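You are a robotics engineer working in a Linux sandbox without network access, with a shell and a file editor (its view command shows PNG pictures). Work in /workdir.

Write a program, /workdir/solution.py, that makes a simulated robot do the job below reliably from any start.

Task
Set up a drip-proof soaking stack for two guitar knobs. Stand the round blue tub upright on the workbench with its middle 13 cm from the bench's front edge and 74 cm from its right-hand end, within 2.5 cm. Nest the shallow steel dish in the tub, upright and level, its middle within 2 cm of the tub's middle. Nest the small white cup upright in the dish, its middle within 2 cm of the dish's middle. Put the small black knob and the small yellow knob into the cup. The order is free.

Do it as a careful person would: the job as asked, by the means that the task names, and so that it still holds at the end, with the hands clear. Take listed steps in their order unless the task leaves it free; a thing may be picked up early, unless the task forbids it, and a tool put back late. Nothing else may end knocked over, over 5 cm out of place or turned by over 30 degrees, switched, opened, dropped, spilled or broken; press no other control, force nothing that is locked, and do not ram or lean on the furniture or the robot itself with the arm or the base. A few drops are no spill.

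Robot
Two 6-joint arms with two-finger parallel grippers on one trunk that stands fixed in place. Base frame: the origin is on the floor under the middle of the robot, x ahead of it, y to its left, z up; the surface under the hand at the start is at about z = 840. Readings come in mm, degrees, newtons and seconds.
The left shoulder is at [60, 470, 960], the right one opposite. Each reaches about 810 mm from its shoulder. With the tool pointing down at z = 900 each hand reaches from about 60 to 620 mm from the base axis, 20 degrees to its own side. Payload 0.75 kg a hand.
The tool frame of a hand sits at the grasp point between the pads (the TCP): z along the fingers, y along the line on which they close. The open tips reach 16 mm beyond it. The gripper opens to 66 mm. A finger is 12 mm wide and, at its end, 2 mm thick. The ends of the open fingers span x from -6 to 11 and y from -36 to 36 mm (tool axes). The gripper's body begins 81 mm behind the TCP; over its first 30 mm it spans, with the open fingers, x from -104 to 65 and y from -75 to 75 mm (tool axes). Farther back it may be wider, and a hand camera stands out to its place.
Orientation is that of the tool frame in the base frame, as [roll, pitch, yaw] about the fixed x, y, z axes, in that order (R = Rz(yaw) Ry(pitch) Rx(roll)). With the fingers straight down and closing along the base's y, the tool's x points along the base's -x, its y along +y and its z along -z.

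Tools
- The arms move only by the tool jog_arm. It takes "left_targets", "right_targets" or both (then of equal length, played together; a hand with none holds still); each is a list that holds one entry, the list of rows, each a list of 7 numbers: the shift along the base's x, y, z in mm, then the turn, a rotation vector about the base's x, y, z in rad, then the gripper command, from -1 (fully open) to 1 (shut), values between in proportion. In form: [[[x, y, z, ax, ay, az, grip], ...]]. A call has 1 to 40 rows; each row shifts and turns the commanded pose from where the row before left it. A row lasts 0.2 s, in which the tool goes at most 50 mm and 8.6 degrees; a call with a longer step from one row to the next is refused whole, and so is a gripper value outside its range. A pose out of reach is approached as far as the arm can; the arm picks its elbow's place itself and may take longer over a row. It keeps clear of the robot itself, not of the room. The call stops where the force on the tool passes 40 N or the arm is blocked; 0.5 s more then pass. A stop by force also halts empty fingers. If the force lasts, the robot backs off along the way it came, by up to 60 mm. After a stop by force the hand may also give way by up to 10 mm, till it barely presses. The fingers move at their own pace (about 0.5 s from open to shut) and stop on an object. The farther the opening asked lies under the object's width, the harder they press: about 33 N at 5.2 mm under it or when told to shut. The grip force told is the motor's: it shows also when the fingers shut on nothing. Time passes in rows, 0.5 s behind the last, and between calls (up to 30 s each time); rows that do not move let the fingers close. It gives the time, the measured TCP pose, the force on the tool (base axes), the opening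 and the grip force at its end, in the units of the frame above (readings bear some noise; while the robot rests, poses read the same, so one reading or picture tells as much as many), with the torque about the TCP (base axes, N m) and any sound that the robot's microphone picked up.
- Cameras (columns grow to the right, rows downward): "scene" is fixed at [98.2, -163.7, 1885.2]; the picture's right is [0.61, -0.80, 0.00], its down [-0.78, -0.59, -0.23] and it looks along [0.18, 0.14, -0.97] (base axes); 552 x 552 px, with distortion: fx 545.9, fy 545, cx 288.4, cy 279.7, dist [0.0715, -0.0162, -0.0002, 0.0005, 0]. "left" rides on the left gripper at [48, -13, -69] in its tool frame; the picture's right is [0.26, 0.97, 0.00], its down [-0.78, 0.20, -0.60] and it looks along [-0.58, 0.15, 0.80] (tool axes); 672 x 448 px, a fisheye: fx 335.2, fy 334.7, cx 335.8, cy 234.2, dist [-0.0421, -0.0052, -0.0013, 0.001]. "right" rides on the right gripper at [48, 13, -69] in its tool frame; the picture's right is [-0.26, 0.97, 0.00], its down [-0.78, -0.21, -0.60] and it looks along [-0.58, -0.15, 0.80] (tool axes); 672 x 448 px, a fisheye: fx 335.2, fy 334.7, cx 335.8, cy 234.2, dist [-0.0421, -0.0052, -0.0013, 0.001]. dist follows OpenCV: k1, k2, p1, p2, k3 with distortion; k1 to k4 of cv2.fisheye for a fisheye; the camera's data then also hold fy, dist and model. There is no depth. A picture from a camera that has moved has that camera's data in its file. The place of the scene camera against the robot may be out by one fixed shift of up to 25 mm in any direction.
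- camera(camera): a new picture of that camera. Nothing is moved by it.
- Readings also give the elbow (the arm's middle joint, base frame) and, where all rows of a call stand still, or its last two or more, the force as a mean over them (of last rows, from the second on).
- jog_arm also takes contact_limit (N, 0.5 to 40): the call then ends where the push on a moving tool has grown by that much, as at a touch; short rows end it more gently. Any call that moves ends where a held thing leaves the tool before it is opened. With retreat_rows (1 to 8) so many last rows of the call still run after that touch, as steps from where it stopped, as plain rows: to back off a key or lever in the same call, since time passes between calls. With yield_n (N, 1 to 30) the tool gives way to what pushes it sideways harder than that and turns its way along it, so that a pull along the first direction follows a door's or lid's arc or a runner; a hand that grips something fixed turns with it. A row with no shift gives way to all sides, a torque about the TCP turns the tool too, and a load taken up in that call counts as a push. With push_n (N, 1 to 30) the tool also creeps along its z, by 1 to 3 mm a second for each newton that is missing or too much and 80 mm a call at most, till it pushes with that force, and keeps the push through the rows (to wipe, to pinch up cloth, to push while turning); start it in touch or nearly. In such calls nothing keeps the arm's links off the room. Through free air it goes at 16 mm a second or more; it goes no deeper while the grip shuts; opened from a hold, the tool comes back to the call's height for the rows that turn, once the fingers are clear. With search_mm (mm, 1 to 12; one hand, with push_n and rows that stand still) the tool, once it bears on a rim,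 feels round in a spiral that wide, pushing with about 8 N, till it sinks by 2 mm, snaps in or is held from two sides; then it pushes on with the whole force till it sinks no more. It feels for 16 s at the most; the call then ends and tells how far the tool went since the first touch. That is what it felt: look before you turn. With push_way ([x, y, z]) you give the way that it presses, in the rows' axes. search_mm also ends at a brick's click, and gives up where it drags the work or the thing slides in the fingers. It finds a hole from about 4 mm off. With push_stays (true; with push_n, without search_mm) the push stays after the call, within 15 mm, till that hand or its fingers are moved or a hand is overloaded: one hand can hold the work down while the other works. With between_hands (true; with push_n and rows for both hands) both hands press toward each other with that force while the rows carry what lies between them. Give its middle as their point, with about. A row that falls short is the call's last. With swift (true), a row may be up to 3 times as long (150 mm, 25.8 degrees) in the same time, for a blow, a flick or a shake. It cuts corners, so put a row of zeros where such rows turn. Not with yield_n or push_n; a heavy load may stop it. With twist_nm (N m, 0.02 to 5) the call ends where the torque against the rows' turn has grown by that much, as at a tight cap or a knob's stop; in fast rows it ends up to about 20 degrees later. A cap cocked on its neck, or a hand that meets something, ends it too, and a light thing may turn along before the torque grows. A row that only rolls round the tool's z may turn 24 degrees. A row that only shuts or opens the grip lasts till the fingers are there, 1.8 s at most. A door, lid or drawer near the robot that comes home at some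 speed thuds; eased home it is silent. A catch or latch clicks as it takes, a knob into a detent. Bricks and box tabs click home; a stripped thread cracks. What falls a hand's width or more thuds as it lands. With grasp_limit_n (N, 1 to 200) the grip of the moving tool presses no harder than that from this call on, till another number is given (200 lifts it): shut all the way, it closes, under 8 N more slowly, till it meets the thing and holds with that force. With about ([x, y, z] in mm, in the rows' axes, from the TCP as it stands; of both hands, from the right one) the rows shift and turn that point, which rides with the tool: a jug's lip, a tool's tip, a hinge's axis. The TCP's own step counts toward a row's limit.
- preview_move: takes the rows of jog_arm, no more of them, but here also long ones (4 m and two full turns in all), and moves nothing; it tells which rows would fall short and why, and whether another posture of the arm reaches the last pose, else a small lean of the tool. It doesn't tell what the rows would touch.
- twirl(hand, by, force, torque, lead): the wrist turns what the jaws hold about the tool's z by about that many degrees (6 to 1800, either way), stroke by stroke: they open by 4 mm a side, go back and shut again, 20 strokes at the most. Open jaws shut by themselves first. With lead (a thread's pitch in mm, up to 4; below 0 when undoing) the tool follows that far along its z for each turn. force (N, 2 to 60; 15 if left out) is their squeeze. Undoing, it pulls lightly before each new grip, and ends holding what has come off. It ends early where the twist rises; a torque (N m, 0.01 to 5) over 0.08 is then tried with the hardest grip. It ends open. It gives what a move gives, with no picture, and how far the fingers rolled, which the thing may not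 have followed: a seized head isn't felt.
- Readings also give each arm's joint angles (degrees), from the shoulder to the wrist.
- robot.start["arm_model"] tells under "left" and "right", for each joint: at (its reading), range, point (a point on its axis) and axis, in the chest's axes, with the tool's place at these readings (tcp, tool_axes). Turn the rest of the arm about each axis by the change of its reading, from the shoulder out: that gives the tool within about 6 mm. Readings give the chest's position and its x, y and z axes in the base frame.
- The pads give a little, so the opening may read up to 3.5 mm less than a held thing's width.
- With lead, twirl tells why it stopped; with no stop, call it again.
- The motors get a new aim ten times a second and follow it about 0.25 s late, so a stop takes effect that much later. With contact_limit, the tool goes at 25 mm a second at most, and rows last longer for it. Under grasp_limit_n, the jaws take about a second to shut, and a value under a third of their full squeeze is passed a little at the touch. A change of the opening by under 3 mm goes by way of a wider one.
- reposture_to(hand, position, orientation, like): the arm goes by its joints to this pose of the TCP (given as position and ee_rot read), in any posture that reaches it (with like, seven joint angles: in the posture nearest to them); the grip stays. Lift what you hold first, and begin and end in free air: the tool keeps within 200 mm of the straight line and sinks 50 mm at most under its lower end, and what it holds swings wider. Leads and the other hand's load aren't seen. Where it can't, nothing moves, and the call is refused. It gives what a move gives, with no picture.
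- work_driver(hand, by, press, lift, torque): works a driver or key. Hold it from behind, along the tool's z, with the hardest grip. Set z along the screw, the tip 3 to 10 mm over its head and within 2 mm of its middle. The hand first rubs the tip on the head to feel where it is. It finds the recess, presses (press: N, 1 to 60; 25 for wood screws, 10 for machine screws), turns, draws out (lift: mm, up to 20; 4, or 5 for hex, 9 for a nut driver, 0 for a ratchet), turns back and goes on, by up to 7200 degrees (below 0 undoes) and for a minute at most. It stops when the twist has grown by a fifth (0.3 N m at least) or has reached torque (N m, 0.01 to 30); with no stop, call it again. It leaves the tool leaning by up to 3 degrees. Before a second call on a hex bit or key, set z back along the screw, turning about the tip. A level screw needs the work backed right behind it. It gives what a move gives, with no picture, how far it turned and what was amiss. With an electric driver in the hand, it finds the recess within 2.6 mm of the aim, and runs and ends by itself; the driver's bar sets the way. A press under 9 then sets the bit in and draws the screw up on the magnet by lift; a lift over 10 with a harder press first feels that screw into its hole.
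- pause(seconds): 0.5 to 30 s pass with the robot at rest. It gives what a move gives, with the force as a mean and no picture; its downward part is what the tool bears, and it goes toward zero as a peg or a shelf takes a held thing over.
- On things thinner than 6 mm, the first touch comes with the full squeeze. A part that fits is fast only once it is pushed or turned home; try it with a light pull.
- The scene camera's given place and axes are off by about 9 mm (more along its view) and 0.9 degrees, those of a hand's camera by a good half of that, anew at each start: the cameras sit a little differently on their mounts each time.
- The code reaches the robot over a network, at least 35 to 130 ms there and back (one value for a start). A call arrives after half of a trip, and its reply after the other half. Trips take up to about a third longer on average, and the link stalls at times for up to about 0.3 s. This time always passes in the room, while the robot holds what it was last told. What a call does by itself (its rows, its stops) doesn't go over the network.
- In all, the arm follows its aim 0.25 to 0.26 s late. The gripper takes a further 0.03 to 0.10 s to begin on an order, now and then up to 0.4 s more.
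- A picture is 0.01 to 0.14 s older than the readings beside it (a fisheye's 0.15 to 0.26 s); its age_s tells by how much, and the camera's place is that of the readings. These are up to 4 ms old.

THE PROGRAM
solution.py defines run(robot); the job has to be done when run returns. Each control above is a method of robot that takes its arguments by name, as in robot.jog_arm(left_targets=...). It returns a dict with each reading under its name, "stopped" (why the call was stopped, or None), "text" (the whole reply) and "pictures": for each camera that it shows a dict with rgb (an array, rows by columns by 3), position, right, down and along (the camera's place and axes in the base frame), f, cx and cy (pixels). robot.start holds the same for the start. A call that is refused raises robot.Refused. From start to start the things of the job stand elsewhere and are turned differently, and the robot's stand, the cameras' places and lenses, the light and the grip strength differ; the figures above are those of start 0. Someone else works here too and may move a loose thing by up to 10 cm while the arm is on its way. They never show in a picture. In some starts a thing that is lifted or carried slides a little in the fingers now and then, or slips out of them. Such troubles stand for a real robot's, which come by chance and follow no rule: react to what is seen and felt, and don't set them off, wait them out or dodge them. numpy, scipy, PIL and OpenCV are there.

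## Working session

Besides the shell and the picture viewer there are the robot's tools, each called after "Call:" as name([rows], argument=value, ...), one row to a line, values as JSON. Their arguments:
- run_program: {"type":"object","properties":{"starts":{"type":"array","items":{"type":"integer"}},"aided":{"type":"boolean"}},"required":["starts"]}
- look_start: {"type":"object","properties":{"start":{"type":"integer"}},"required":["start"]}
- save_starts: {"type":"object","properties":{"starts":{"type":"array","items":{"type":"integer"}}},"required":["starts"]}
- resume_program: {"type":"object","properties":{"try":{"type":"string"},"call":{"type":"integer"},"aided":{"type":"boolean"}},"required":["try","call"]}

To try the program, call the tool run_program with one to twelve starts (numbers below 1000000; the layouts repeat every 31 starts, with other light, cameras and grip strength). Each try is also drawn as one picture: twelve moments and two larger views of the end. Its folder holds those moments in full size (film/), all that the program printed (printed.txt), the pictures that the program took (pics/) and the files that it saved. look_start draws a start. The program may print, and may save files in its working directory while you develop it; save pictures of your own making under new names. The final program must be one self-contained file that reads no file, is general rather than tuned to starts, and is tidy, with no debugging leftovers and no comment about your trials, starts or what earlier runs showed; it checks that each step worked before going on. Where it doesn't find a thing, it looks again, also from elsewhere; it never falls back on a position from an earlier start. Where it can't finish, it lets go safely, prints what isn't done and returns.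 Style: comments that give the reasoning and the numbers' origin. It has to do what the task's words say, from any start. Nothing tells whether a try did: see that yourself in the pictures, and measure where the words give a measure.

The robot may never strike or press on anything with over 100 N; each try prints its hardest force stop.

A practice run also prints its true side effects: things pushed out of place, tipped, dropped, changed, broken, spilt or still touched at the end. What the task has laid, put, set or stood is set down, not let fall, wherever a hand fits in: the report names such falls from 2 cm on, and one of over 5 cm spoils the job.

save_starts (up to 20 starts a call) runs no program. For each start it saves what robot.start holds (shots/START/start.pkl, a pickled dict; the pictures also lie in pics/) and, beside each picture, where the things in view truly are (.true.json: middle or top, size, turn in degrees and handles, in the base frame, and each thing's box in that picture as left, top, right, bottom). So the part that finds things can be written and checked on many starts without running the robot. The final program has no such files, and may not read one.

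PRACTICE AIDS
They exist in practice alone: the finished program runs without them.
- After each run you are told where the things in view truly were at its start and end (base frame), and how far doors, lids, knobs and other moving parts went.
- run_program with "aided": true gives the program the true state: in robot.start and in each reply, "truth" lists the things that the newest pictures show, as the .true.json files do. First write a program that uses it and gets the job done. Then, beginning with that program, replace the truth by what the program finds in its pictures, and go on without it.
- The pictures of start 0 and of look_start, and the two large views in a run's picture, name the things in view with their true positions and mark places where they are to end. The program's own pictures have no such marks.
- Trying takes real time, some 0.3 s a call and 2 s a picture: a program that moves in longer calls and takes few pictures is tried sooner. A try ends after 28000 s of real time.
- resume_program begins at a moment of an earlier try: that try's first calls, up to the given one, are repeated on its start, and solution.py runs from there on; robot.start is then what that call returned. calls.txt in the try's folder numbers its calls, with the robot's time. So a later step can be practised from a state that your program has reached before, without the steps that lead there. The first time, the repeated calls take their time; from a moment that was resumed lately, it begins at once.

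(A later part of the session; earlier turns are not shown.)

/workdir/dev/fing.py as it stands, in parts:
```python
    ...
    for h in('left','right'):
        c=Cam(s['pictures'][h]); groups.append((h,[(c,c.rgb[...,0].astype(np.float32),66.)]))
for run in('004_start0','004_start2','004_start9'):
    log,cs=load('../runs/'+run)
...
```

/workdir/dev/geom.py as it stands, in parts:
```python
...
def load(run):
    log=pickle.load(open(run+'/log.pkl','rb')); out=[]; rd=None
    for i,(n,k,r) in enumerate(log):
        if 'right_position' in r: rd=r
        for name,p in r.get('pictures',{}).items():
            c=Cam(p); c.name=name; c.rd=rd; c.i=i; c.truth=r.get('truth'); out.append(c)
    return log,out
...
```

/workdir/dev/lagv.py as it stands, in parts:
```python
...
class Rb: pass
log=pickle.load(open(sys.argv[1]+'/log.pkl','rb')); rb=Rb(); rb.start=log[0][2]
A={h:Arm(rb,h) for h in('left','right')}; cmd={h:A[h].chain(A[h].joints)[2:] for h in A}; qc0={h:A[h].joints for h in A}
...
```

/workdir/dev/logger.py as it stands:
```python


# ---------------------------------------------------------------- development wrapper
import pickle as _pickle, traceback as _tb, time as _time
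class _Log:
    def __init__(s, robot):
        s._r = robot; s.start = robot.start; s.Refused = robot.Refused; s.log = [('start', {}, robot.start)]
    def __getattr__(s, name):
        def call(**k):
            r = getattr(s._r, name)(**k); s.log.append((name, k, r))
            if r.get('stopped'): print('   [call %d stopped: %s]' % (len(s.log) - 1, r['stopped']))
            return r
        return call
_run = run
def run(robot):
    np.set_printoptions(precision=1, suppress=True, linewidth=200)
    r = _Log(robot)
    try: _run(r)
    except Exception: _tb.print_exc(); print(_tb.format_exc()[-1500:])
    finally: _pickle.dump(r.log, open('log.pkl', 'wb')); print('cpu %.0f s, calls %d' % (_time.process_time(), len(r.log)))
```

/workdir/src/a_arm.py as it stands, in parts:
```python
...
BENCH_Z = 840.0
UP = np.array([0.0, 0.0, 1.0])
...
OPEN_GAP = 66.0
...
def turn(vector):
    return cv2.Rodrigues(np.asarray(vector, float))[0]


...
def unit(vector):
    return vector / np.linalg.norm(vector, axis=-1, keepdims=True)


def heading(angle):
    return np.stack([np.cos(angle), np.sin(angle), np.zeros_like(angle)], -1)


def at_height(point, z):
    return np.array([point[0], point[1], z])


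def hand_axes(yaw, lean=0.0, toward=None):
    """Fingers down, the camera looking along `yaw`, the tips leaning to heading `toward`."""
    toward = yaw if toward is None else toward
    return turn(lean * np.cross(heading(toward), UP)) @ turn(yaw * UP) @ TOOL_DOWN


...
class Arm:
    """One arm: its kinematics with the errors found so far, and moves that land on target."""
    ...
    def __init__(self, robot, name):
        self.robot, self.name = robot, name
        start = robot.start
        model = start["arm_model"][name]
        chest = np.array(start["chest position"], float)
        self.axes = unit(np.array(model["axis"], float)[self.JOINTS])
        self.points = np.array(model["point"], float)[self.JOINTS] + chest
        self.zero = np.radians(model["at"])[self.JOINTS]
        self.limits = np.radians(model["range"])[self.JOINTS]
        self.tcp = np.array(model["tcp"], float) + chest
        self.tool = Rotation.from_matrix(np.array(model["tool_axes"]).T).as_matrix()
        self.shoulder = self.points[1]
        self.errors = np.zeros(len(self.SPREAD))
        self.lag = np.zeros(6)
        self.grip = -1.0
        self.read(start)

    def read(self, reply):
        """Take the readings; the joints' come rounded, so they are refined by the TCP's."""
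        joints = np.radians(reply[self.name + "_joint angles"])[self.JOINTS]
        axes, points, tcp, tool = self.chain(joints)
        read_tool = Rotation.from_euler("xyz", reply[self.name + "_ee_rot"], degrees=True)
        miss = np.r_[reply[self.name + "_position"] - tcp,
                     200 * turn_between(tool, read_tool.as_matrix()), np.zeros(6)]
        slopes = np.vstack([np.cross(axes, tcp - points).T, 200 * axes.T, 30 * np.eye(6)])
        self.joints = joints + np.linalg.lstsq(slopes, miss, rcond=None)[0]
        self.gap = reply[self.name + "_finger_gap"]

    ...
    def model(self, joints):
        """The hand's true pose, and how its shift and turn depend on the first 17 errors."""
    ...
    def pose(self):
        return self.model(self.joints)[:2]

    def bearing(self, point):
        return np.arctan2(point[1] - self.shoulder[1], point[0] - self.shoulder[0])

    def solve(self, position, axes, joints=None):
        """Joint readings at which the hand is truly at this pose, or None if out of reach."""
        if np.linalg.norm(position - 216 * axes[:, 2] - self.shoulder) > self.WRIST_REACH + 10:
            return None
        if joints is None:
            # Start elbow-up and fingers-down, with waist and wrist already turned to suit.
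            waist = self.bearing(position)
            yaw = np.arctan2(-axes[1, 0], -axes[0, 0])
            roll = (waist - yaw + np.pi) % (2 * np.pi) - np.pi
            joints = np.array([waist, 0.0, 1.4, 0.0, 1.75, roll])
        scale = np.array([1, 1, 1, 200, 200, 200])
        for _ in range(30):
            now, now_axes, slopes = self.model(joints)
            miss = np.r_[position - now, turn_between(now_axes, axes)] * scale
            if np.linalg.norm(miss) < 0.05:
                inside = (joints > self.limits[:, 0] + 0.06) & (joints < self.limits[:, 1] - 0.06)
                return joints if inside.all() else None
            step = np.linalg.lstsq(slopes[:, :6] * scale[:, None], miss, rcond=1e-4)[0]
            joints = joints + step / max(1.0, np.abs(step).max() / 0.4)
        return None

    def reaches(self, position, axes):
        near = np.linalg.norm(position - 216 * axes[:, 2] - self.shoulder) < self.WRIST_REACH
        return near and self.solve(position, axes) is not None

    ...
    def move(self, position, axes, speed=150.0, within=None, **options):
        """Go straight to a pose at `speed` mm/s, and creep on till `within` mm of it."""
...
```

```bash
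cd /workdir; export OMP_NUM_THREADS=1 OPENBLAS_NUM_THREADS=1; python3 - <<'EOF'
s=open('src/a_arm.py').read()
s=s.replace('''            waist = self.bearing(position)
            yaw = np.arctan2(-axes[1, 0], -axes[0, 0])
            roll = (waist - yaw + np.pi) % (2 * np.pi) - np.pi
            joints = np.array([waist, 0.0, 1.4, 0.0, 1.75, roll])
''','''            waist = self.bearing(position)
            roll = (np.arctan2(-axes[1, 0], -axes[0, 0]) - waist + np.pi) % (2 * np.pi) - np.pi
            joints = np.array([waist * np.sign(self.axes[0, 2]), 0.0, 1.4, 0.0, 1.75,
                               roll * np.sign(self.axes[5, 2])])
''')
open('src/a_arm.py','w').write(s)
import pickle
print(pickle.load(open('shots/6/start.pkl','rb'))['arm_model']['left'])
EOF
cat > dev/exp4.py <<'EOF'

def run(robot):
    L, R = Arm(robot, 'left'), Arm(robot, 'right')
    d = np.radians
    def shot(a, p, yaw, lean, within=None):
        p = np.array(p, float); ax = hand_axes(d(yaw), d(lean))
        if not a.reaches(p, ax): print('unreachable', p, yaw, lean); return
        n = len(robot.log); s = a.move(p, ax, speed=180, within=within)
        if within: print(len(robot.log) - n, a.pose()[0] - p, s or '', end=';')
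        robot.camera(camera=a.name)
    for p, yaw, lean in (((370, -200, 1040), -40, -5), ((330, -250, 1030), 90, 10), ((330, -450, 1030), 90, 0), ((300, -330, 1050), 0, -15), ((330, -660, 1060), -20, -15), ((340, -600, 1040), -90, 5)):
        shot(R, p, yaw, lean)
    for p, yaw, lean in (((340, 170, 1090), 60, 0), ((300, 280, 1090), 0, -15), ((340, 140, 1060), -80, 10), ((340, 400, 1080), -90, 0)):
        shot(L, p, yaw, lean)
    T = {}
    for n, k, r in robot.log:
        for t in r.get('truth', []):
            if t['name'] in ('dosing cup', 'steel parts dish', 'spare knob'): T[t['name'], tuple(t['centre'])] = 1
    for (name, c) in T:
        yaw = R.bearing(c) + d(90 if 'dish' in name else 0)
        p = at_height(c, 940) - 25 * heading(yaw)
        R.move(p + 50 * UP, hand_axes(yaw), speed=180)
        shot(R, p, np.degrees(yaw), 0, within=1.5)
    print()
EOF
cat src/a_arm.py dev/exp4.py dev/logger.py > solution.py
```

```text
{'at': [60.29, 15.58, 0.0, 65.09, 0.01, 99.85, 60.26], 'range': [[-175.0, 175.0], [-104.0, 70.0], [0.0, 0.0], [2.0, 178.0], [-175.0, 175.0], [-105.0, 126.0], [-175.0, 175.0]], 'point': [[60.0, 470.0, -48.0], [60.0, 470.0, 0.0], [60.0, 470.0, 0.0], [128.4, 350.2, 273.0], [226.2, 178.8, 305.4], [275.1, 93.1, 321.6], [274.6, 93.9, 216.9]], 'axis': [[0.0, 0.0, -1.0], [0.8686, 0.4956, 0.0], [0.0, 0.0, 0.0], [0.8686, 0.4956, 0.0], [-0.489, 0.8571, -0.1621], [0.8686, 0.4956, -0.0002], [0.0047, -0.0078, 1.0]], 'slides': [False, False, False, False, False, False, False], 'tcp': [274.2, 94.6, 121.9], 'tool_axes': [[-1.0, -0.0002, 0.0039], [-0.0002, 1.0, 0.0078], [-0.0039, 0.0078, -1.0]]}
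```

Call:
run_program(starts=[1,4,7,10,12,17,21,26], aided=true)

```text
start 1: the program ran to its end; ended at 80 s after 37 calls; force stops 0; side effects: none; picture: runs/007_start1/film.png
truly, at the start (base frame, mm): plastic tub middle [367.0, 304.0, 875.0], turned -77.0 degrees; workbench front edge top [325.0, -20.0, 840.0], turned -90.0 degrees; steel parts dish middle [364.0, -211.0, 852.0], turned 0.0 degrees; floor tub top [367.0, 304.0, 844.0], turned -77.0 degrees; dosing cup middle [248.0, -249.0, 868.0], turned 172.0 degrees; parts dish top [364.0, -211.0, 844.0], turned 0.0 degrees; spare knob middle [279.0, -191.0, 846.0], turned -28.0 degrees; spare knob middle [370.0, -370.0, 846.0], turned -74.0 degrees; felt polishing pad middle [560.0, 100.0, 863.0], turned -90.0 degrees; spare fretboard middle [520.0, -260.0, 843.0], turned -88.0 degrees; polish tin middle [540.0, 180.0, 850.0], turned -90.0 degrees; fret brush middle [615.0, 10.0, 857.0], turned -20.0 degrees; string winder middle [602.0, -79.0, 848.0], turned -65.0 degrees; used potentiometer middle [602.0, 133.0, 854.0], turned -60.0 degrees; fret file middle [588.0, -430.0, 845.0], turned -86.0 degrees; cross screwdriver middle [520.0, 300.0, 852.0], turned -86.0 degrees
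truly, at the end (base frame, mm): plastic tub middle [367.0, 304.0, 875.0], turned -77.0 degrees; workbench front edge top [325.0, -20.0, 840.0], turned -90.0 degrees; steel parts dish middle [364.0, -211.0, 852.0], turned 0.0 degrees; floor tub top [367.0, 304.0, 844.0], turned -77.0 degrees; dosing cup middle [248.0, -249.0, 868.0], turned 172.0 degrees; parts dish top [364.0, -211.0, 844.0], turned 0.0 degrees; spare knob middle [279.0, -191.0, 846.0], turned -28.0 degrees; spare knob middle [370.0, -370.0, 846.0], turned -74.0 degrees; spare fretboard middle [520.0, -260.0, 843.0], turned -88.0 degrees; fret file middle [588.0, -430.0, 845.0], turned -86.0 degrees; pliers middle [522.0, -600.0, 848.0], turned -100.0 degrees; masking tape scrap middle [520.0, 455.0, 841.0]; cross screwdriver middle [520.0, 300.0, 852.0], turned -86.0 degrees; rubber stamp middle [670.0, -370.0, 879.0], turned -90.0 degrees; top tool cabinet drawer middle [379.0, -320.0, 627.0], slid to 0.0 (shut 0.0, open 365.0); job card middle [635.0, -240.0, 840.0]
truly, parts that move: ground wire turns from 0 (shut) to 12 (open) degrees: 3.9 at the start, 3.9 to 3.9 on the way, 3.9 at the end; top tool cabinet drawer slides from 0 (shut) to 365 (open) mm: 0 at the start, 0 to 0 on the way, 0 at the end
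3 [-0.9 -0.7  0.5] ;2 [-0.5  0.1 -1. ] ;1 [-0.5  1.   1. ] ;2 [-0.1  0.3 -0.2] ;
cpu 3 s, calls 38

start 4: the program ran to its end; ended at 79 s after 35 calls; force stops 0; side effects: none; picture: runs/007_start4/film.png
truly, at the start (base frame, mm): plastic tub middle [366.0, 292.0, 875.0], turned 82.0 degrees; workbench front edge top [325.0, -20.0, 840.0], turned -90.0 degrees; steel parts dish middle [354.0, -240.0, 852.0], turned 91.0 degrees; floor tub top [366.0, 292.0, 844.0], turned 82.0 degrees; dosing cup middle [260.0, -178.0, 868.0], turned 178.0 degrees; parts dish top [354.0, -240.0, 844.0], turned 91.0 degrees; spare knob middle [282.0, -429.0, 846.0], turned -37.0 degrees; spare knob middle [274.0, -254.0, 846.0], turned -92.0 degrees; spare fretboard middle [520.0, -260.0, 843.0], turned -88.0 degrees; felt polishing pad middle [560.0, 100.0, 863.0], turned -90.0 degrees; fret file middle [588.0, -430.0, 845.0], turned -86.0 degrees; polish tin middle [540.0, 180.0, 850.0], turned -90.0 degrees; job card middle [635.0, -240.0, 840.0]; string winder middle [602.0, -79.0, 848.0], turned -65.0 degrees; fret brush middle [615.0, 10.0, 857.0], turned -20.0 degrees; used potentiometer middle [602.0, 133.0, 854.0], turned -60.0 degrees
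truly, at the end (base frame, mm): plastic tub middle [366.0, 292.0, 875.0], turned 82.0 degrees; workbench front edge top [325.0, -20.0, 840.0], turned -90.0 degrees; steel parts dish middle [354.0, -240.0, 852.0], turned 91.0 degrees; floor tub top [366.0, 292.0, 844.0], turned 82.0 degrees; dosing cup middle [260.0, -178.0, 868.0], turned 178.0 degrees; parts dish top [354.0, -240.0, 844.0], turned 91.0 degrees; spare knob middle [282.0, -429.0, 846.0], turned -37.0 degrees; spare knob middle [274.0, -254.0, 846.0], turned -92.0 degrees; spare fretboard middle [520.0, -260.0, 843.0], turned -88.0 degrees; cross screwdriver middle [520.0, 300.0, 852.0], turned -86.0 degrees; masking tape scrap middle [520.0, 455.0, 841.0]; wire clipping middle [574.0, 370.0, 841.0], turned -70.0 degrees; fret file middle [588.0, -430.0, 845.0], turned -86.0 degrees; masking tape scrap middle [595.0, 445.0, 841.0]; wire clipping middle [574.0, 271.0, 841.0], turned 70.0 degrees; ground wire middle [647.0, 314.0, 886.0], turned to 3.9 degrees (shut 0.0, open 12.0)
truly, parts that move: ground wire turns from 0 (shut) to 12 (open) degrees: 3.9 at the start, 3.9 to 3.9 on the way, 3.9 at the end
2 [-0.4  0.3 -0.6] ;1 [-0.1 -0.2  1.4] ;2 [-0.2  0.1  0. ] ;1 [1.1 0.4 0.1] ;
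cpu 3 s, calls 36

start 7: the program ran to its end; ended at 82 s after 35 calls; force stops 0; side effects: none; picture: runs/007_start7/film.png
truly, at the start (base frame, mm): plastic tub middle [287.0, 221.0, 875.0], turned 178.0 degrees; workbench front edge top [325.0, -70.0, 840.0], turned -90.0 degrees; steel parts dish middle [385.0, -261.0, 852.0], turned 161.0 degrees; floor tub top [287.0, 221.0, 844.0], turned 178.0 degrees; dosing cup middle [232.0, -270.0, 868.0], turned -78.0 degrees; parts dish top [385.0, -261.0, 844.0], turned 161.0 degrees; spare knob middle [254.0, -495.0, 846.0], turned -158.0 degrees; spare knob middle [221.0, -448.0, 846.0], turned -94.0 degrees; masking tape scrap middle [520.0, 405.0, 841.0]; masking tape scrap middle [595.0, 395.0, 841.0]; spare fretboard middle [520.0, -310.0, 843.0], turned -88.0 degrees; cross screwdriver middle [520.0, 250.0, 852.0], turned -86.0 degrees; spring cavity cover middle [680.0, 725.0, 965.0], turned -104.0 degrees; fret file middle [588.0, -480.0, 845.0], turned -86.0 degrees; job card middle [635.0, -290.0, 840.0]
truly, at the end (base frame, mm): plastic tub middle [287.0, 221.0, 875.0], turned 178.0 degrees; workbench front edge top [325.0, -70.0, 840.0], turned -90.0 degrees; steel parts dish middle [385.0, -261.0, 852.0], turned 161.0 degrees; floor tub top [287.0, 221.0, 844.0], turned 178.0 degrees; dosing cup middle [232.0, -270.0, 868.0], turned -78.0 degrees; parts dish top [385.0, -261.0, 844.0], turned 161.0 degrees; spare knob middle [254.0, -495.0, 846.0], turned -158.0 degrees; spare knob middle [221.0, -448.0, 846.0], turned -94.0 degrees; masking tape scrap middle [520.0, 405.0, 841.0]; cross screwdriver middle [520.0, 250.0, 852.0], turned -86.0 degrees; spare fretboard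 middle [520.0, -310.0, 843.0], turned -88.0 degrees; masking tape scrap middle [595.0, 395.0, 841.0]; pliers middle [522.0, -650.0, 848.0], turned -100.0 degrees; top tool cabinet drawer middle [380.0, -370.0, 627.0], slid to 0.0 (shut 0.0, open 365.0); ground wire middle [647.0, 264.0, 886.0], turned to 3.9 degrees (shut 0.0, open 12.0); fret file middle [588.0, -480.0, 845.0], turned -86.0 degrees
truly, parts that move: ground wire turns from 0 (shut) to 12 (open) degrees: 3.9 at the start, 3.9 to 3.9 on the way, 3.9 at the end; top tool cabinet drawer slides from 0 (shut) to 365 (open) mm: 0 at the start, 0 to 0 on the way, 0 at the end
1 [-0.6 -0.2  0.5] ;2 [-0.2  0.1 -0.9] ;2 [-0.1  0.1 -0.3] ;1 [0.2 0.8 0.8] ;
cpu 3 s, calls 36

start 10: the program ran to its end; ended at 83 s after 36 calls; force stops 0; side effects: none; picture: runs/007_start10/film.png
truly, at the start (base frame, mm): plastic tub middle [385.0, 196.0, 875.0], turned 179.0 degrees; workbench front edge top [325.0, -20.0, 840.0], turned -90.0 degrees; steel parts dish middle [408.0, -200.0, 852.0], turned -168.0 degrees; floor tub top [385.0, 196.0, 844.0], turned 179.0 degrees; dosing cup middle [271.0, -318.0, 868.0], turned -109.0 degrees; parts dish top [408.0, -200.0, 844.0], turned -168.0 degrees; spare knob middle [445.0, -372.0, 846.0], turned 15.0 degrees; spare knob middle [248.0, -410.0, 846.0], turned -30.0 degrees; masking tape scrap middle [520.0, 455.0, 841.0]; cross screwdriver middle [520.0, 300.0, 852.0], turned -86.0 degrees; spare fretboard middle [520.0, -260.0, 843.0], turned -88.0 degrees; masking tape scrap middle [595.0, 445.0, 841.0]
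truly, at the end (base frame, mm): plastic tub middle [385.0, 196.0, 875.0], turned 179.0 degrees; workbench front edge top [325.0, -20.0, 840.0], turned -90.0 degrees; steel parts dish middle [408.0, -200.0, 852.0], turned -168.0 degrees; floor tub top [385.0, 196.0, 844.0], turned 179.0 degrees; dosing cup middle [301.0, -387.0, 868.0], turned -103.0 degrees; parts dish top [408.0, -200.0, 844.0], turned -168.0 degrees; spare knob middle [445.0, -372.0, 846.0], turned 15.0 degrees; spare knob middle [248.0, -410.0, 846.0], turned -30.0 degrees; masking tape scrap middle [520.0, 455.0, 841.0]; cross screwdriver middle [520.0, 300.0, 852.0], turned -86.0 degrees; pliers middle [522.0, -600.0, 848.0], turned -100.0 degrees; spare fretboard middle [520.0, -260.0, 843.0], turned -88.0 degrees; wire clipping middle [574.0, 370.0, 841.0], turned -70.0 degrees; masking tape scrap middle [595.0, 445.0, 841.0]; fret file middle [588.0, -430.0, 845.0], turned -86.0 degrees; ground wire middle [647.0, 314.0, 886.0], turned to 3.9 degrees (shut 0.0, open 12.0)
truly, parts that move: cleaner start button slides from 0 (shut) to 2 (open) mm: -0 at the start, -0 to -0 on the way, -0 at the end; ground wire turns from 0 (shut) to 12 (open) degrees: 3.9 at the start, 3.9 to 3.9 on the way, 3.9 at the end
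2 [ 0.6 -0.   0.4] ;2 [-0.2  1.   0.7] ;2 [-0.1  0.   0.1] ;1 [ 0.3 -1.   0. ] ;
cpu 4 s, calls 37

start 12: the program ran to its end; ended at 82 s after 35 calls; force stops 0; side effects: none; picture: runs/007_start12/film.png
truly, at the start (base frame, mm): plastic tub middle [346.0, 245.0, 875.0], turned -166.0 degrees; workbench front edge top [325.0, -20.0, 840.0], turned -90.0 degrees; steel parts dish middle [390.0, -229.0, 852.0], turned 122.0 degrees; floor tub top [346.0, 245.0, 844.0], turned -166.0 degrees; dosing cup middle [276.0, -228.0, 868.0], turned 100.0 degrees; parts dish top [390.0, -229.0, 844.0], turned 122.0 degrees; spare knob middle [350.0, -419.0, 846.0], turned -140.0 degrees; spare knob middle [237.0, -323.0, 846.0], turned 168.0 degrees; masking tape scrap middle [520.0, 455.0, 841.0]; cross screwdriver middle [520.0, 300.0, 852.0], turned -86.0 degrees; masking tape scrap middle [595.0, 445.0, 841.0]; spare fretboard middle [520.0, -260.0, 843.0], turned -88.0 degrees; ground wire middle [647.0, 314.0, 886.0], turned to 3.9 degrees (shut 0.0, open 12.0); wiring jig middle [640.0, 315.0, 860.0], turned -90.0 degrees; fret file middle [588.0, -430.0, 845.0], turned -86.0 degrees; polish tin middle [540.0, 180.0, 850.0], turned -90.0 degrees
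truly, at the end (base frame, mm): plastic tub middle [346.0, 245.0, 875.0], turned -166.0 degrees; workbench front edge top [325.0, -20.0, 840.0], turned -90.0 degrees; steel parts dish middle [390.0, -229.0, 852.0], turned 122.0 degrees; floor tub top [346.0, 245.0, 844.0], turned -166.0 degrees; dosing cup middle [276.0, -228.0, 868.0], turned 100.0 degrees; parts dish top [390.0, -229.0, 844.0], turned 122.0 degrees; spare knob middle [350.0, -419.0, 846.0], turned -140.0 degrees; spare knob middle [237.0, -323.0, 846.0], turned 168.0 degrees; cross screwdriver middle [520.0, 300.0, 852.0], turned -86.0 degrees; masking tape scrap middle [520.0, 455.0, 841.0]; spare fretboard middle [520.0, -260.0, 843.0], turned -88.0 degrees; wire clipping middle [574.0, 370.0, 841.0], turned -70.0 degrees; top tool cabinet drawer middle [379.0, -320.0, 627.0], slid to 0.0 (shut 0.0, open 365.0); masking tape scrap middle [595.0, 445.0, 841.0]; ground wire middle [647.0, 314.0, 886.0], turned to 3.9 degrees (shut 0.0, open 12.0); fret file middle [588.0, -430.0, 845.0], turned -86.0 degrees
truly, parts that move: ground wire turns from 0 (shut) to 12 (open) degrees: 3.9 at the start, 3.9 to 3.9 on the way, 3.9 at the end; top tool cabinet drawer slides from 0 (shut) to 365 (open) mm: 0 at the start, 0 to 0 on the way, 0 at the end
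1 [-0.  -0.3  0.6] ;2 [ 0.4 -0.1 -1.1] ;1 [ 0.4 -1.3  0.6] ;2 [0.  0.3 0.4] ;
cpu 4 s, calls 36

start 17: the program ran to its end; ended at 83 s after 37 calls; force stops 0; side effects: none; picture: runs/007_start17/film.png
truly, at the start (base frame, mm): plastic tub middle [419.0, 235.0, 875.0], turned 170.0 degrees; workbench front edge top [375.0, -20.0, 840.0], turned -90.0 degrees; steel parts dish middle [434.0, -245.0, 852.0], turned 144.0 degrees; floor tub top [419.0, 235.0, 844.0], turned 170.0 degrees; dosing cup middle [315.0, -251.0, 868.0], turned -177.0 degrees; parts dish top [434.0, -245.0, 844.0], turned 144.0 degrees; spare knob middle [444.0, -340.0, 846.0], turned 180.0 degrees; spare knob middle [308.0, -348.0, 846.0], turned 145.0 degrees; spare fretboard middle [570.0, -260.0, 843.0], turned -88.0 degrees; masking tape scrap middle [570.0, 455.0, 841.0]; cross screwdriver middle [570.0, 300.0, 852.0], turned -86.0 degrees
truly, at the end (base frame, mm): plastic tub middle [419.0, 235.0, 875.0], turned 170.0 degrees; workbench front edge top [375.0, -20.0, 840.0], turned -90.0 degrees; steel parts dish middle [434.0, -245.0, 852.0], turned 144.0 degrees; floor tub top [419.0, 235.0, 844.0], turned 170.0 degrees; dosing cup middle [315.0, -251.0, 868.0], turned -177.0 degrees; parts dish top [434.0, -245.0, 844.0], turned 144.0 degrees; spare knob middle [444.0, -340.0, 846.0], turned 180.0 degrees; spare knob middle [308.0, -348.0, 846.0], turned 145.0 degrees; spare fretboard middle [570.0, -260.0, 843.0], turned -88.0 degrees; masking tape scrap middle [570.0, 455.0, 841.0]; cross screwdriver middle [570.0, 300.0, 852.0], turned -86.0 degrees; fret file middle [638.0, -430.0, 845.0], turned -86.0 degrees; pliers middle [572.0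, -600.0, 848.0], turned -100.0 degrees; wire clipping middle [624.0, 370.0, 841.0], turned -70.0 degrees; masking tape scrap middle [645.0, 445.0, 841.0]; polish tin middle [590.0, 180.0, 850.0], turned -90.0 degrees
truly, parts that move: cleaner start button slides from 0 (shut) to 2 (open) mm: -0 at the start, -0 to -0 on the way, -0 at the end
2 [ 0.6  0.3 -0.9] ;2 [-0.4 -0.1 -1. ] ;2 [ 0.2 -0.4 -1.2] ;2 [ 0.1  0.4 -0.4] ;
cpu 4 s, calls 38

start 21: the program ran to its end; ended at 83 s after 38 calls; force stops 0; side effects: none; picture: runs/007_start21/film.png
truly, at the start (base frame, mm): plastic tub middle [311.0, 128.0, 875.0], turned 99.0 degrees; workbench front edge top [325.0, -70.0, 840.0], turned -90.0 degrees; steel parts dish middle [382.0, -294.0, 852.0], turned 95.0 degrees; floor tub top [311.0, 128.0, 844.0], turned 99.0 degrees; dosing cup middle [232.0, -331.0, 868.0], turned 120.0 degrees; parts dish top [382.0, -294.0, 844.0], turned 95.0 degrees; spare knob middle [294.0, -314.0, 846.0], turned -132.0 degrees; spare knob middle [311.0, -436.0, 846.0], turned 102.0 degrees; masking tape scrap middle [520.0, 405.0, 841.0]; spare fretboard middle [520.0, -310.0, 843.0], turned -88.0 degrees; cross screwdriver middle [520.0, 250.0, 852.0], turned -86.0 degrees; masking tape scrap middle [595.0, 395.0, 841.0]
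truly, at the end (base frame, mm): plastic tub middle [311.0, 128.0, 875.0], turned 99.0 degrees; workbench front edge top [325.0, -70.0, 840.0], turned -90.0 degrees; steel parts dish middle [382.0, -294.0, 852.0], turned 95.0 degrees; floor tub top [311.0, 128.0, 844.0], turned 99.0 degrees; dosing cup middle [232.0, -331.0, 868.0], turned 120.0 degrees; parts dish top [382.0, -294.0, 844.0], turned 95.0 degrees; spare knob middle [294.0, -314.0, 846.0], turned -132.0 degrees; spare knob middle [311.0, -436.0, 846.0], turned 102.0 degrees; spare fretboard middle [520.0, -310.0, 843.0], turned -88.0 degrees; masking tape scrap middle [520.0, 405.0, 841.0]; fret file middle [588.0, -480.0, 845.0], turned -86.0 degrees; pliers middle [522.0, -650.0, 848.0], turned -100.0 degrees; cross screwdriver middle [520.0, 250.0, 852.0], turned -86.0 degrees; masking tape scrap middle [595.0, 395.0, 841.0]; rubber stamp middle [670.0, -420.0, 879.0], turned -90.0 degrees; job card middle [635.0, -290.0, 840.0]
truly, parts that move: ground wire turns from 0 (shut) to 12 (open) degrees: 3.9 at the start, 3.9 to 3.9 on the way, 3.9 at the end; top tool cabinet drawer slides from 0 (shut) to 365 (open) mm: 0 at the start, 0 to 0 on the way, 0 at the end
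4 [ 0.7 -0.8 -0.2] ;1 [-0.7  0.2  0.7] ;2 [-0.5  0.9 -0.2] ;2 [-0.2 -0.4  0.4] ;
cpu 3 s, calls 39

start 26: the program ran to its end; ended at 88 s after 41 calls; force stops 0; side effects: none; picture: runs/007_start26/film.png
truly, at the start (base frame, mm): plastic tub middle [312.0, 247.0, 875.0], turned 4.0 degrees; workbench front edge top [325.0, -70.0, 840.0], turned -90.0 degrees; steel parts dish middle [381.0, -281.0, 852.0], turned 166.0 degrees; floor tub top [312.0, 247.0, 844.0], turned 4.0 degrees; dosing cup middle [263.0, -367.0, 868.0], turned -135.0 degrees; parts dish top [381.0, -281.0, 844.0], turned 166.0 degrees; spare knob middle [404.0, -411.0, 846.0], turned -82.0 degrees; spare knob middle [277.0, -474.0, 846.0], turned -86.0 degrees; masking tape scrap middle [520.0, 405.0, 841.0]; masking tape scrap middle [595.0, 395.0, 841.0]; wire clipping middle [574.0, 320.0, 841.0], turned -70.0 degrees; spare fretboard middle [520.0, -310.0, 843.0], turned -88.0 degrees; cross screwdriver middle [520.0, 250.0, 852.0], turned -86.0 degrees; fret file middle [588.0, -480.0, 845.0], turned -86.0 degrees; spring cavity cover middle [680.0, 725.0, 965.0], turned -104.0 degrees; wiring jig middle [640.0, 265.0, 860.0], turned -90.0 degrees
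truly, at the end (base frame, mm): plastic tub middle [312.0, 247.0, 875.0], turned 4.0 degrees; workbench front edge top [325.0, -70.0, 840.0], turned -90.0 degrees; steel parts dish middle [381.0, -281.0, 852.0], turned 166.0 degrees; floor tub top [312.0, 247.0, 844.0], turned 4.0 degrees; dosing cup middle [263.0, -367.0, 868.0], turned -135.0 degrees; parts dish top [381.0, -281.0, 844.0], turned 166.0 degrees; spare knob middle [404.0, -411.0, 846.0], turned -82.0 degrees; spare knob middle [277.0, -474.0, 846.0], turned -86.0 degrees; masking tape scrap middle [520.0, 405.0, 841.0]; spare fretboard middle [520.0, -310.0, 843.0], turned -88.0 degrees; pliers middle [522.0, -650.0, 848.0], turned -100.0 degrees; cross screwdriver middle [520.0, 250.0, 852.0], turned -86.0 degrees; fret file middle [588.0, -480.0, 845.0], turned -86.0 degrees; masking tape scrap middle [595.0, 395.0, 841.0]; wiring jig middle [640.0, 265.0, 860.0], turned -90.0 degrees; polish tin middle [540.0, 130.0, 850.0], turned -90.0 degrees
truly, parts that move: ground wire turns from 0 (shut) to 12 (open) degrees: 3.9 at the start, 3.9 to 3.9 on the way, 3.9 at the end
3 [-0.4 -0.  -1.4] ;4 [ 0.3  0.5 -0.8] ;4 [ 0.6 -0.3 -0.2] ;1 [-0.2 -0.  -0.2] ;
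cpu 3 s, calls 42
```

```bash
cd /workdir; export OMP_NUM_THREADS=1 OPENBLAS_NUM_THREADS=1; cat > src/b_view.py <<'EOF'


def finger_outline(gap, depth):
    """Corners of both fingers `depth` behind their tips, as [finger, depth, corner, xyz].

    The numbers are a finger's taper as the hand cameras show it, from the point between
    the tips, in tool axes. Corner 0 lies outside toward the camera, 2 inside away from it.
    """
    depth = np.asarray(depth, float)
    near, far = 4.86 + 0.204 * depth, -4.88 - 0.353 * depth
    outer, inner = gap / 2 + 2.15 + 0.423 * depth, gap / 2 - 0.06 + 0.096 * depth
    corners = [(near, outer), (near, inner), (far, inner), (far, outer)]
    one = np.stack([np.stack([x, y, -depth], -1) for x, y in corners], -2)
    return np.stack([one, one * [1, -1, 1]])


class Camera:
    """A hand's fisheye camera: its lens, its place against the fingertips, the wood's colour."""

    def __init__(self, arm):
        self.arm = arm
        picture = arm.robot.start["pictures"][arm.name]
        self.focal = np.array([picture["f"], picture["fy"]])
        self.middle = np.array([picture["cx"], picture["cy"]])
        self.bend = np.r_[1.0, picture["dist"]]
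        tips, tool = arm.pose()
        axes = np.array([picture["right"], picture["down"], picture["along"]]).T
        self.axes = Rotation.from_matrix(tool.T @ axes).as_matrix()
        self.place = (picture["position"] - tips) @ tool
        self.wood = np.ones(3)

    def pixels(self, rays):
        """Where rays in the camera's axes fall in the picture."""
        off_axis = np.hypot(rays[..., 0], rays[..., 1]) + 1e-9
        angle = np.minimum(np.arctan2(off_axis, rays[..., 2]), 1.5)
        radius = angle * np.polynomial.polynomial.polyval(angle ** 2, self.bend)
        return rays[..., :2] * (radius / off_axis)[..., None] * self.focal + self.middle

    def hand_pixels(self, points, shift=0.0):
        return self.pixels((points - self.place - shift) @ self.axes)

    def clear_pixels(self, shape, gap):
        """1 where a picture shows the room, 0 on the fingers and outside the lens's circle."""
        clear = np.zeros(shape[:2], np.float32)
        cv2.circle(clear, (shape[1] // 2, shape[0] // 2), shape[1] // 2 - 12, 1, -1)
        for finger in finger_outline(gap, np.arange(0, 86, 5)):
            # From 40 mm behind its tip a finger widens into its foot.
            foot = np.maximum(-finger[..., 2:] - 40, 0)
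            finger = finger + foot * [[0.5, 0, 0], [0.5, 0, 0], [0, 0, 0], [0, 0, 0]]
            corners = np.round(self.hand_pixels(finger)).astype(np.int32)
            for part in zip(corners[:-1], corners[1:]):
                cv2.fillConvexPoly(clear, cv2.convexHull(np.vstack(part)), 0)
        return cv2.erode(clear, np.ones((9, 9), np.uint8))

    def find_fingertips(self, views):
        """Correct the camera's place so that the open fingers' edges fall where they are seen."""
        # The dark fingers stay put while the room changes: the brightest value bares them.
        light = np.log(np.max([view.picture[..., 0] for view in views], 0).astype(np.float32) + 15)
        light = cv2.GaussianBlur(light, (0, 0), 1.0)
        outline = finger_outline(OPEN_GAP, [0, 2, 28])
        points, normals = [], []
        for finger in outline:
            inside = self.hand_pixels(finger[1:].mean((0, 1)))
            for a, b in (finger[1:, 0], finger[1:, 2], finger[0, 1:3]):
                along = a + np.linspace(0.15, 0.85, 8)[:, None] * (b - a)
                run = unit(np.gradient(self.hand_pixels(along), axis=0))
                normal = run[:, ::-1] * [1, -1]
                points.append(along)
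                normals.append(normal * np.sign(((self.hand_pixels(along) - inside) * normal).sum()))
        points, normals = np.vstack(points), np.vstack(normals)
        grid = np.stack(np.meshgrid(*[np.arange(-16, 16.1, 1.25)] * 3), -1).reshape(-1, 1, 3)
        trial = self.hand_pixels(points, grid)
        step = look_up(light, trial + 3 * normals) - look_up(light, trial - 3 * normals)
        shift = grid[np.minimum(step, 0.8).mean(1).argmax(), 0]
        light = np.exp(light)
        for reach in (5, 2.5):
            offsets = np.arange(-reach, reach + 0.1, 0.25)[:, None]
            spokes = self.hand_pixels(points, shift)[:, None] + offsets * normals[:, None]
            step = (look_up(light, spokes + normals[:, None])
                    - look_up(light, spokes - normals[:, None]))
            edges = spokes[np.arange(len(points)), step.argmax(1)]
            shift = least_squares(
                lambda trial: ((self.hand_pixels(points, trial) - edges) * normals).sum(1),
                shift, loss="cauchy").x
        self.place = self.place + shift

    def find_wood(self, views):
        """Take the bench's colour in this camera's light from what lies under the hand."""
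        samples = []
        for view in views:
            colours, seen = view.colours(plane_grid(view.position, BENCH_Z, 200, 8))
            samples.append(colours[seen] * self.wood)
        samples = np.vstack(samples)
        warmth = samples[:, 0] - samples[:, 2]
        self.wood = np.median(samples[warmth > 0.6 * np.percentile(warmth, 80)], 0)


def look_up(image, pixels):
    """The image's values at these pixels, interpolated; 0 outside it."""
    pixels = np.asarray(pixels, np.float32)
    rows = pixels.reshape(-1, pixels.shape[-2], 2)
    values = cv2.remap(image, rows[..., 0], rows[..., 1], cv2.INTER_LINEAR)
    return values.reshape(pixels.shape[:-1] + image.shape[2:])


def plane_grid(middle, z, half, step):
    """A square of points on a level plane; x runs along its first axis, y along the second."""
    offsets = np.arange(-half, half + step / 2, step)
    x, y = np.meshgrid(middle[0] + offsets, middle[1] + offsets, indexing="ij")
    return np.stack([x, y, np.full_like(x, z)], -1)


def tint(colours):
    """Blue against red, in colours relative to the wood's: wood 0, grey 0.25, blue 0.7."""
    return (colours[..., 2] - colours[..., 0]) / (colours[..., 2] + colours[..., 0] + 0.1)


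class View:
    """One picture, with the best present idea of where its camera was."""

    # What the arm's model leaves unexplained in a single picture: mm and radians.
    SPREAD = np.array([0.4] * 3 + [0.002] * 3)

    def __init__(self, camera, picture):
        self.camera, self.arm, self.picture = camera, camera.arm, picture["rgb"]
        self.joints, self.gap = self.arm.joints, self.arm.gap
        self.errors = np.zeros(6)
        self.mask()
        self.update()

    def mask(self):
        self.clear = self.camera.clear_pixels(self.picture.shape, self.gap)

    def update(self):
        tips, self.tool, slopes = self.arm.model(self.joints)
        self.tips = tips + self.errors[:3]
        self.tool = turn(self.errors[3:]) @ self.tool
        mount = self.tool @ turn(self.arm.errors[20:])
        self.position = self.tips + mount @ self.camera.place + self.tool @ self.arm.errors[17:20]
        self.axes = mount @ self.camera.axes
        # How the camera shifts, and turns about the tips, with the arm's errors and its own.
        self.slopes = np.hstack([slopes, np.kron(np.eye(2), self.tool), np.eye(6)])

    def rays(self, points):
        return unit((points - self.position) @ self.axes)

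    def colours(self, points, blur=0.0):
        """The colours at these points relative to the wood's, and which of them are in view."""
        pixels = self.camera.pixels(self.rays(points))
        image = (self.picture / self.camera.wood).astype(np.float32)
        if blur > 0.5:
            image = cv2.GaussianBlur(image, (0, 0), blur)
        return look_up(image, pixels), look_up(self.clear, pixels) > 0.99

    def pixel_size(self, point):
        """The mm that one pixel spans at this point."""
        return np.linalg.norm(point - self.position, axis=-1) / self.camera.focal[0]
EOF
cat > dev/off.py <<'EOF'
import sys,pickle,glob,os,time
import numpy as np
np.set_printoptions(precision=1,suppress=True,linewidth=200)
exec(''.join(open(f).read() for f in sorted(glob.glob('/workdir/src/*.py'))))
class Rb: pass
def replay(run):
    log=pickle.load(open(run+'/log.pkl','rb')); rb=Rb(); rb.start=log[0][2]; rb.log=log
    arms={h:Arm(rb,h) for h in('left','right')}; cams={h:Camera(arms[h]) for h in arms}; views=[]; T=[]
    for i,(n,k,r) in enumerate(log):
        for h in arms:
            if h+'_position' in r: arms[h].read(r)
        for h,p in r.get('pictures',{}).items():
            if h in arms:
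                v=View(cams[h],p); v.i=i; v.truth=r.get('truth'); views.append(v)
    return rb,arms,cams,views
def mosaic(f,ims,n,sc=1):
    ims=[cv2.resize(i,None,fx=sc,fy=sc,interpolation=cv2.INTER_AREA if sc<1 else cv2.INTER_CUBIC) for i in ims]
    while len(ims)%n: ims.append(np.zeros_like(ims[0]))
    H=max(i.shape[0] for i in ims);W=max(i.shape[1] for i in ims)
    ims=[np.pad(i,((0,H-i.shape[0]),(0,W-i.shape[1]),(0,0))) for i in ims]
    cv2.imwrite(f,np.vstack([np.hstack(ims[k:k+n]) for k in range(0,len(ims),n)])[...,::-1])
EOF
cat > dev/t2.py <<'EOF'
from off import *
ims=[]
for run in sorted(glob.glob('../runs/00[467]_*')):
    rb,arms,cams,views=replay(run); out=run[8:]
    for h in arms:
        vs=[v for v in views if v.arm.name==h and v.gap>65][:7]; p0=cams[h].place.copy(); t=time.time()
        cams[h].find_fingertips(vs); cams[h].find_wood(vs); out+=' %s %s wood %s %.1fs'%(h[0],cams[h].place-p0,cams[h].wood.round(),time.time()-t)
        if run.endswith(('4_start0','4_start2','7_start7')):
            for v in [vs[1]]+[v for v in views if v.arm.name==h and v.gap<60][:1]:
                v.mask(); im=(255*(v.picture/255.)**0.6).astype(np.uint8); c,_=cv2.findContours((v.clear>0.5).astype(np.uint8),cv2.RETR_LIST,cv2.CHAIN_APPROX_NONE); cv2.drawContours(im,c,-1,(0,255,0),1); ims.append(im)
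    print(out)
mosaic('m1.png',ims[:9],3,0.75)
EOF
cd dev; python3 t2.py
```

```text
004_start0 l [-1.1 -6.5  3.6] wood [217. 160. 116.] 0.4s r [-1.   1.6  1. ] wood [173. 132.  95.] 0.3s
004_start2 l [-0.8 -3.7 -4. ] wood [224. 165. 116.] 0.2s r [-6.7 -0.8  3.8] wood [189. 143. 100.] 0.2s
004_start9 l [-0.2 -1.1  6.6] wood [203. 153. 110.] 0.2s r [ 5.2 -2.1 -8.4] wood [199. 146.  98.] 0.2s
006_start3 l [ 1.4  0.6 -7. ] wood [215. 173. 130.] 0.2s r [-2.6 -1.8 -2.1] wood [208. 159. 117.] 0.2s
006_start6 l [-1.1 -0.2  1.1] wood [225. 182. 138.] 0.2s r [ 2.1 -3.5  3.4] wood [254. 197. 145.] 0.3s
007_start1 l [-0.4 -0.5  4.5] wood [227. 174. 128.] 0.2s r [ -0.3  -3.7 -14.2] wood [207. 161. 114.] 0.2s
007_start10 l [ 4.3  0.7 -4.8] wood [210. 175. 139.] 0.3s r [-2.5 -1.4  5.5] wood [181. 138. 102.] 0.4s
007_start12 l [-4.4  5.4 -0.2] wood [225. 182. 136.] 0.3s r [ 3.   1.2 -6.5] wood [218. 172. 127.] 0.3s
007_start17 l [  5.1  -6.  -10.1] wood [250. 204. 153.] 0.3s r [-2.3  4.  -3.5] wood [234. 181. 124.] 0.4s
007_start21 l [-1.8  1.6 -2.1] wood [253. 201. 147.] 0.4s r [-2.6  0.2  4.1] wood [213. 163. 118.] 0.3s
007_start26 l [1.5 4.5 5. ] wood [243. 180. 128.] 0.3s r [ 3.8  3.9 -2.9] wood [221. 165. 118.] 0.3s
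007_start4 l [ 5.  -1.4  4.1] wood [232. 173. 123.] 0.2s r [ 7.  -0.2 -7.6] wood [201. 143.  99.] 0.3s
007_start7 l [ 7.2 -2.2 -1.7] wood [241. 187. 139.] 0.2s r [ 2.4  2.5 -2.6] wood [185. 148. 106.] 0.2s
```

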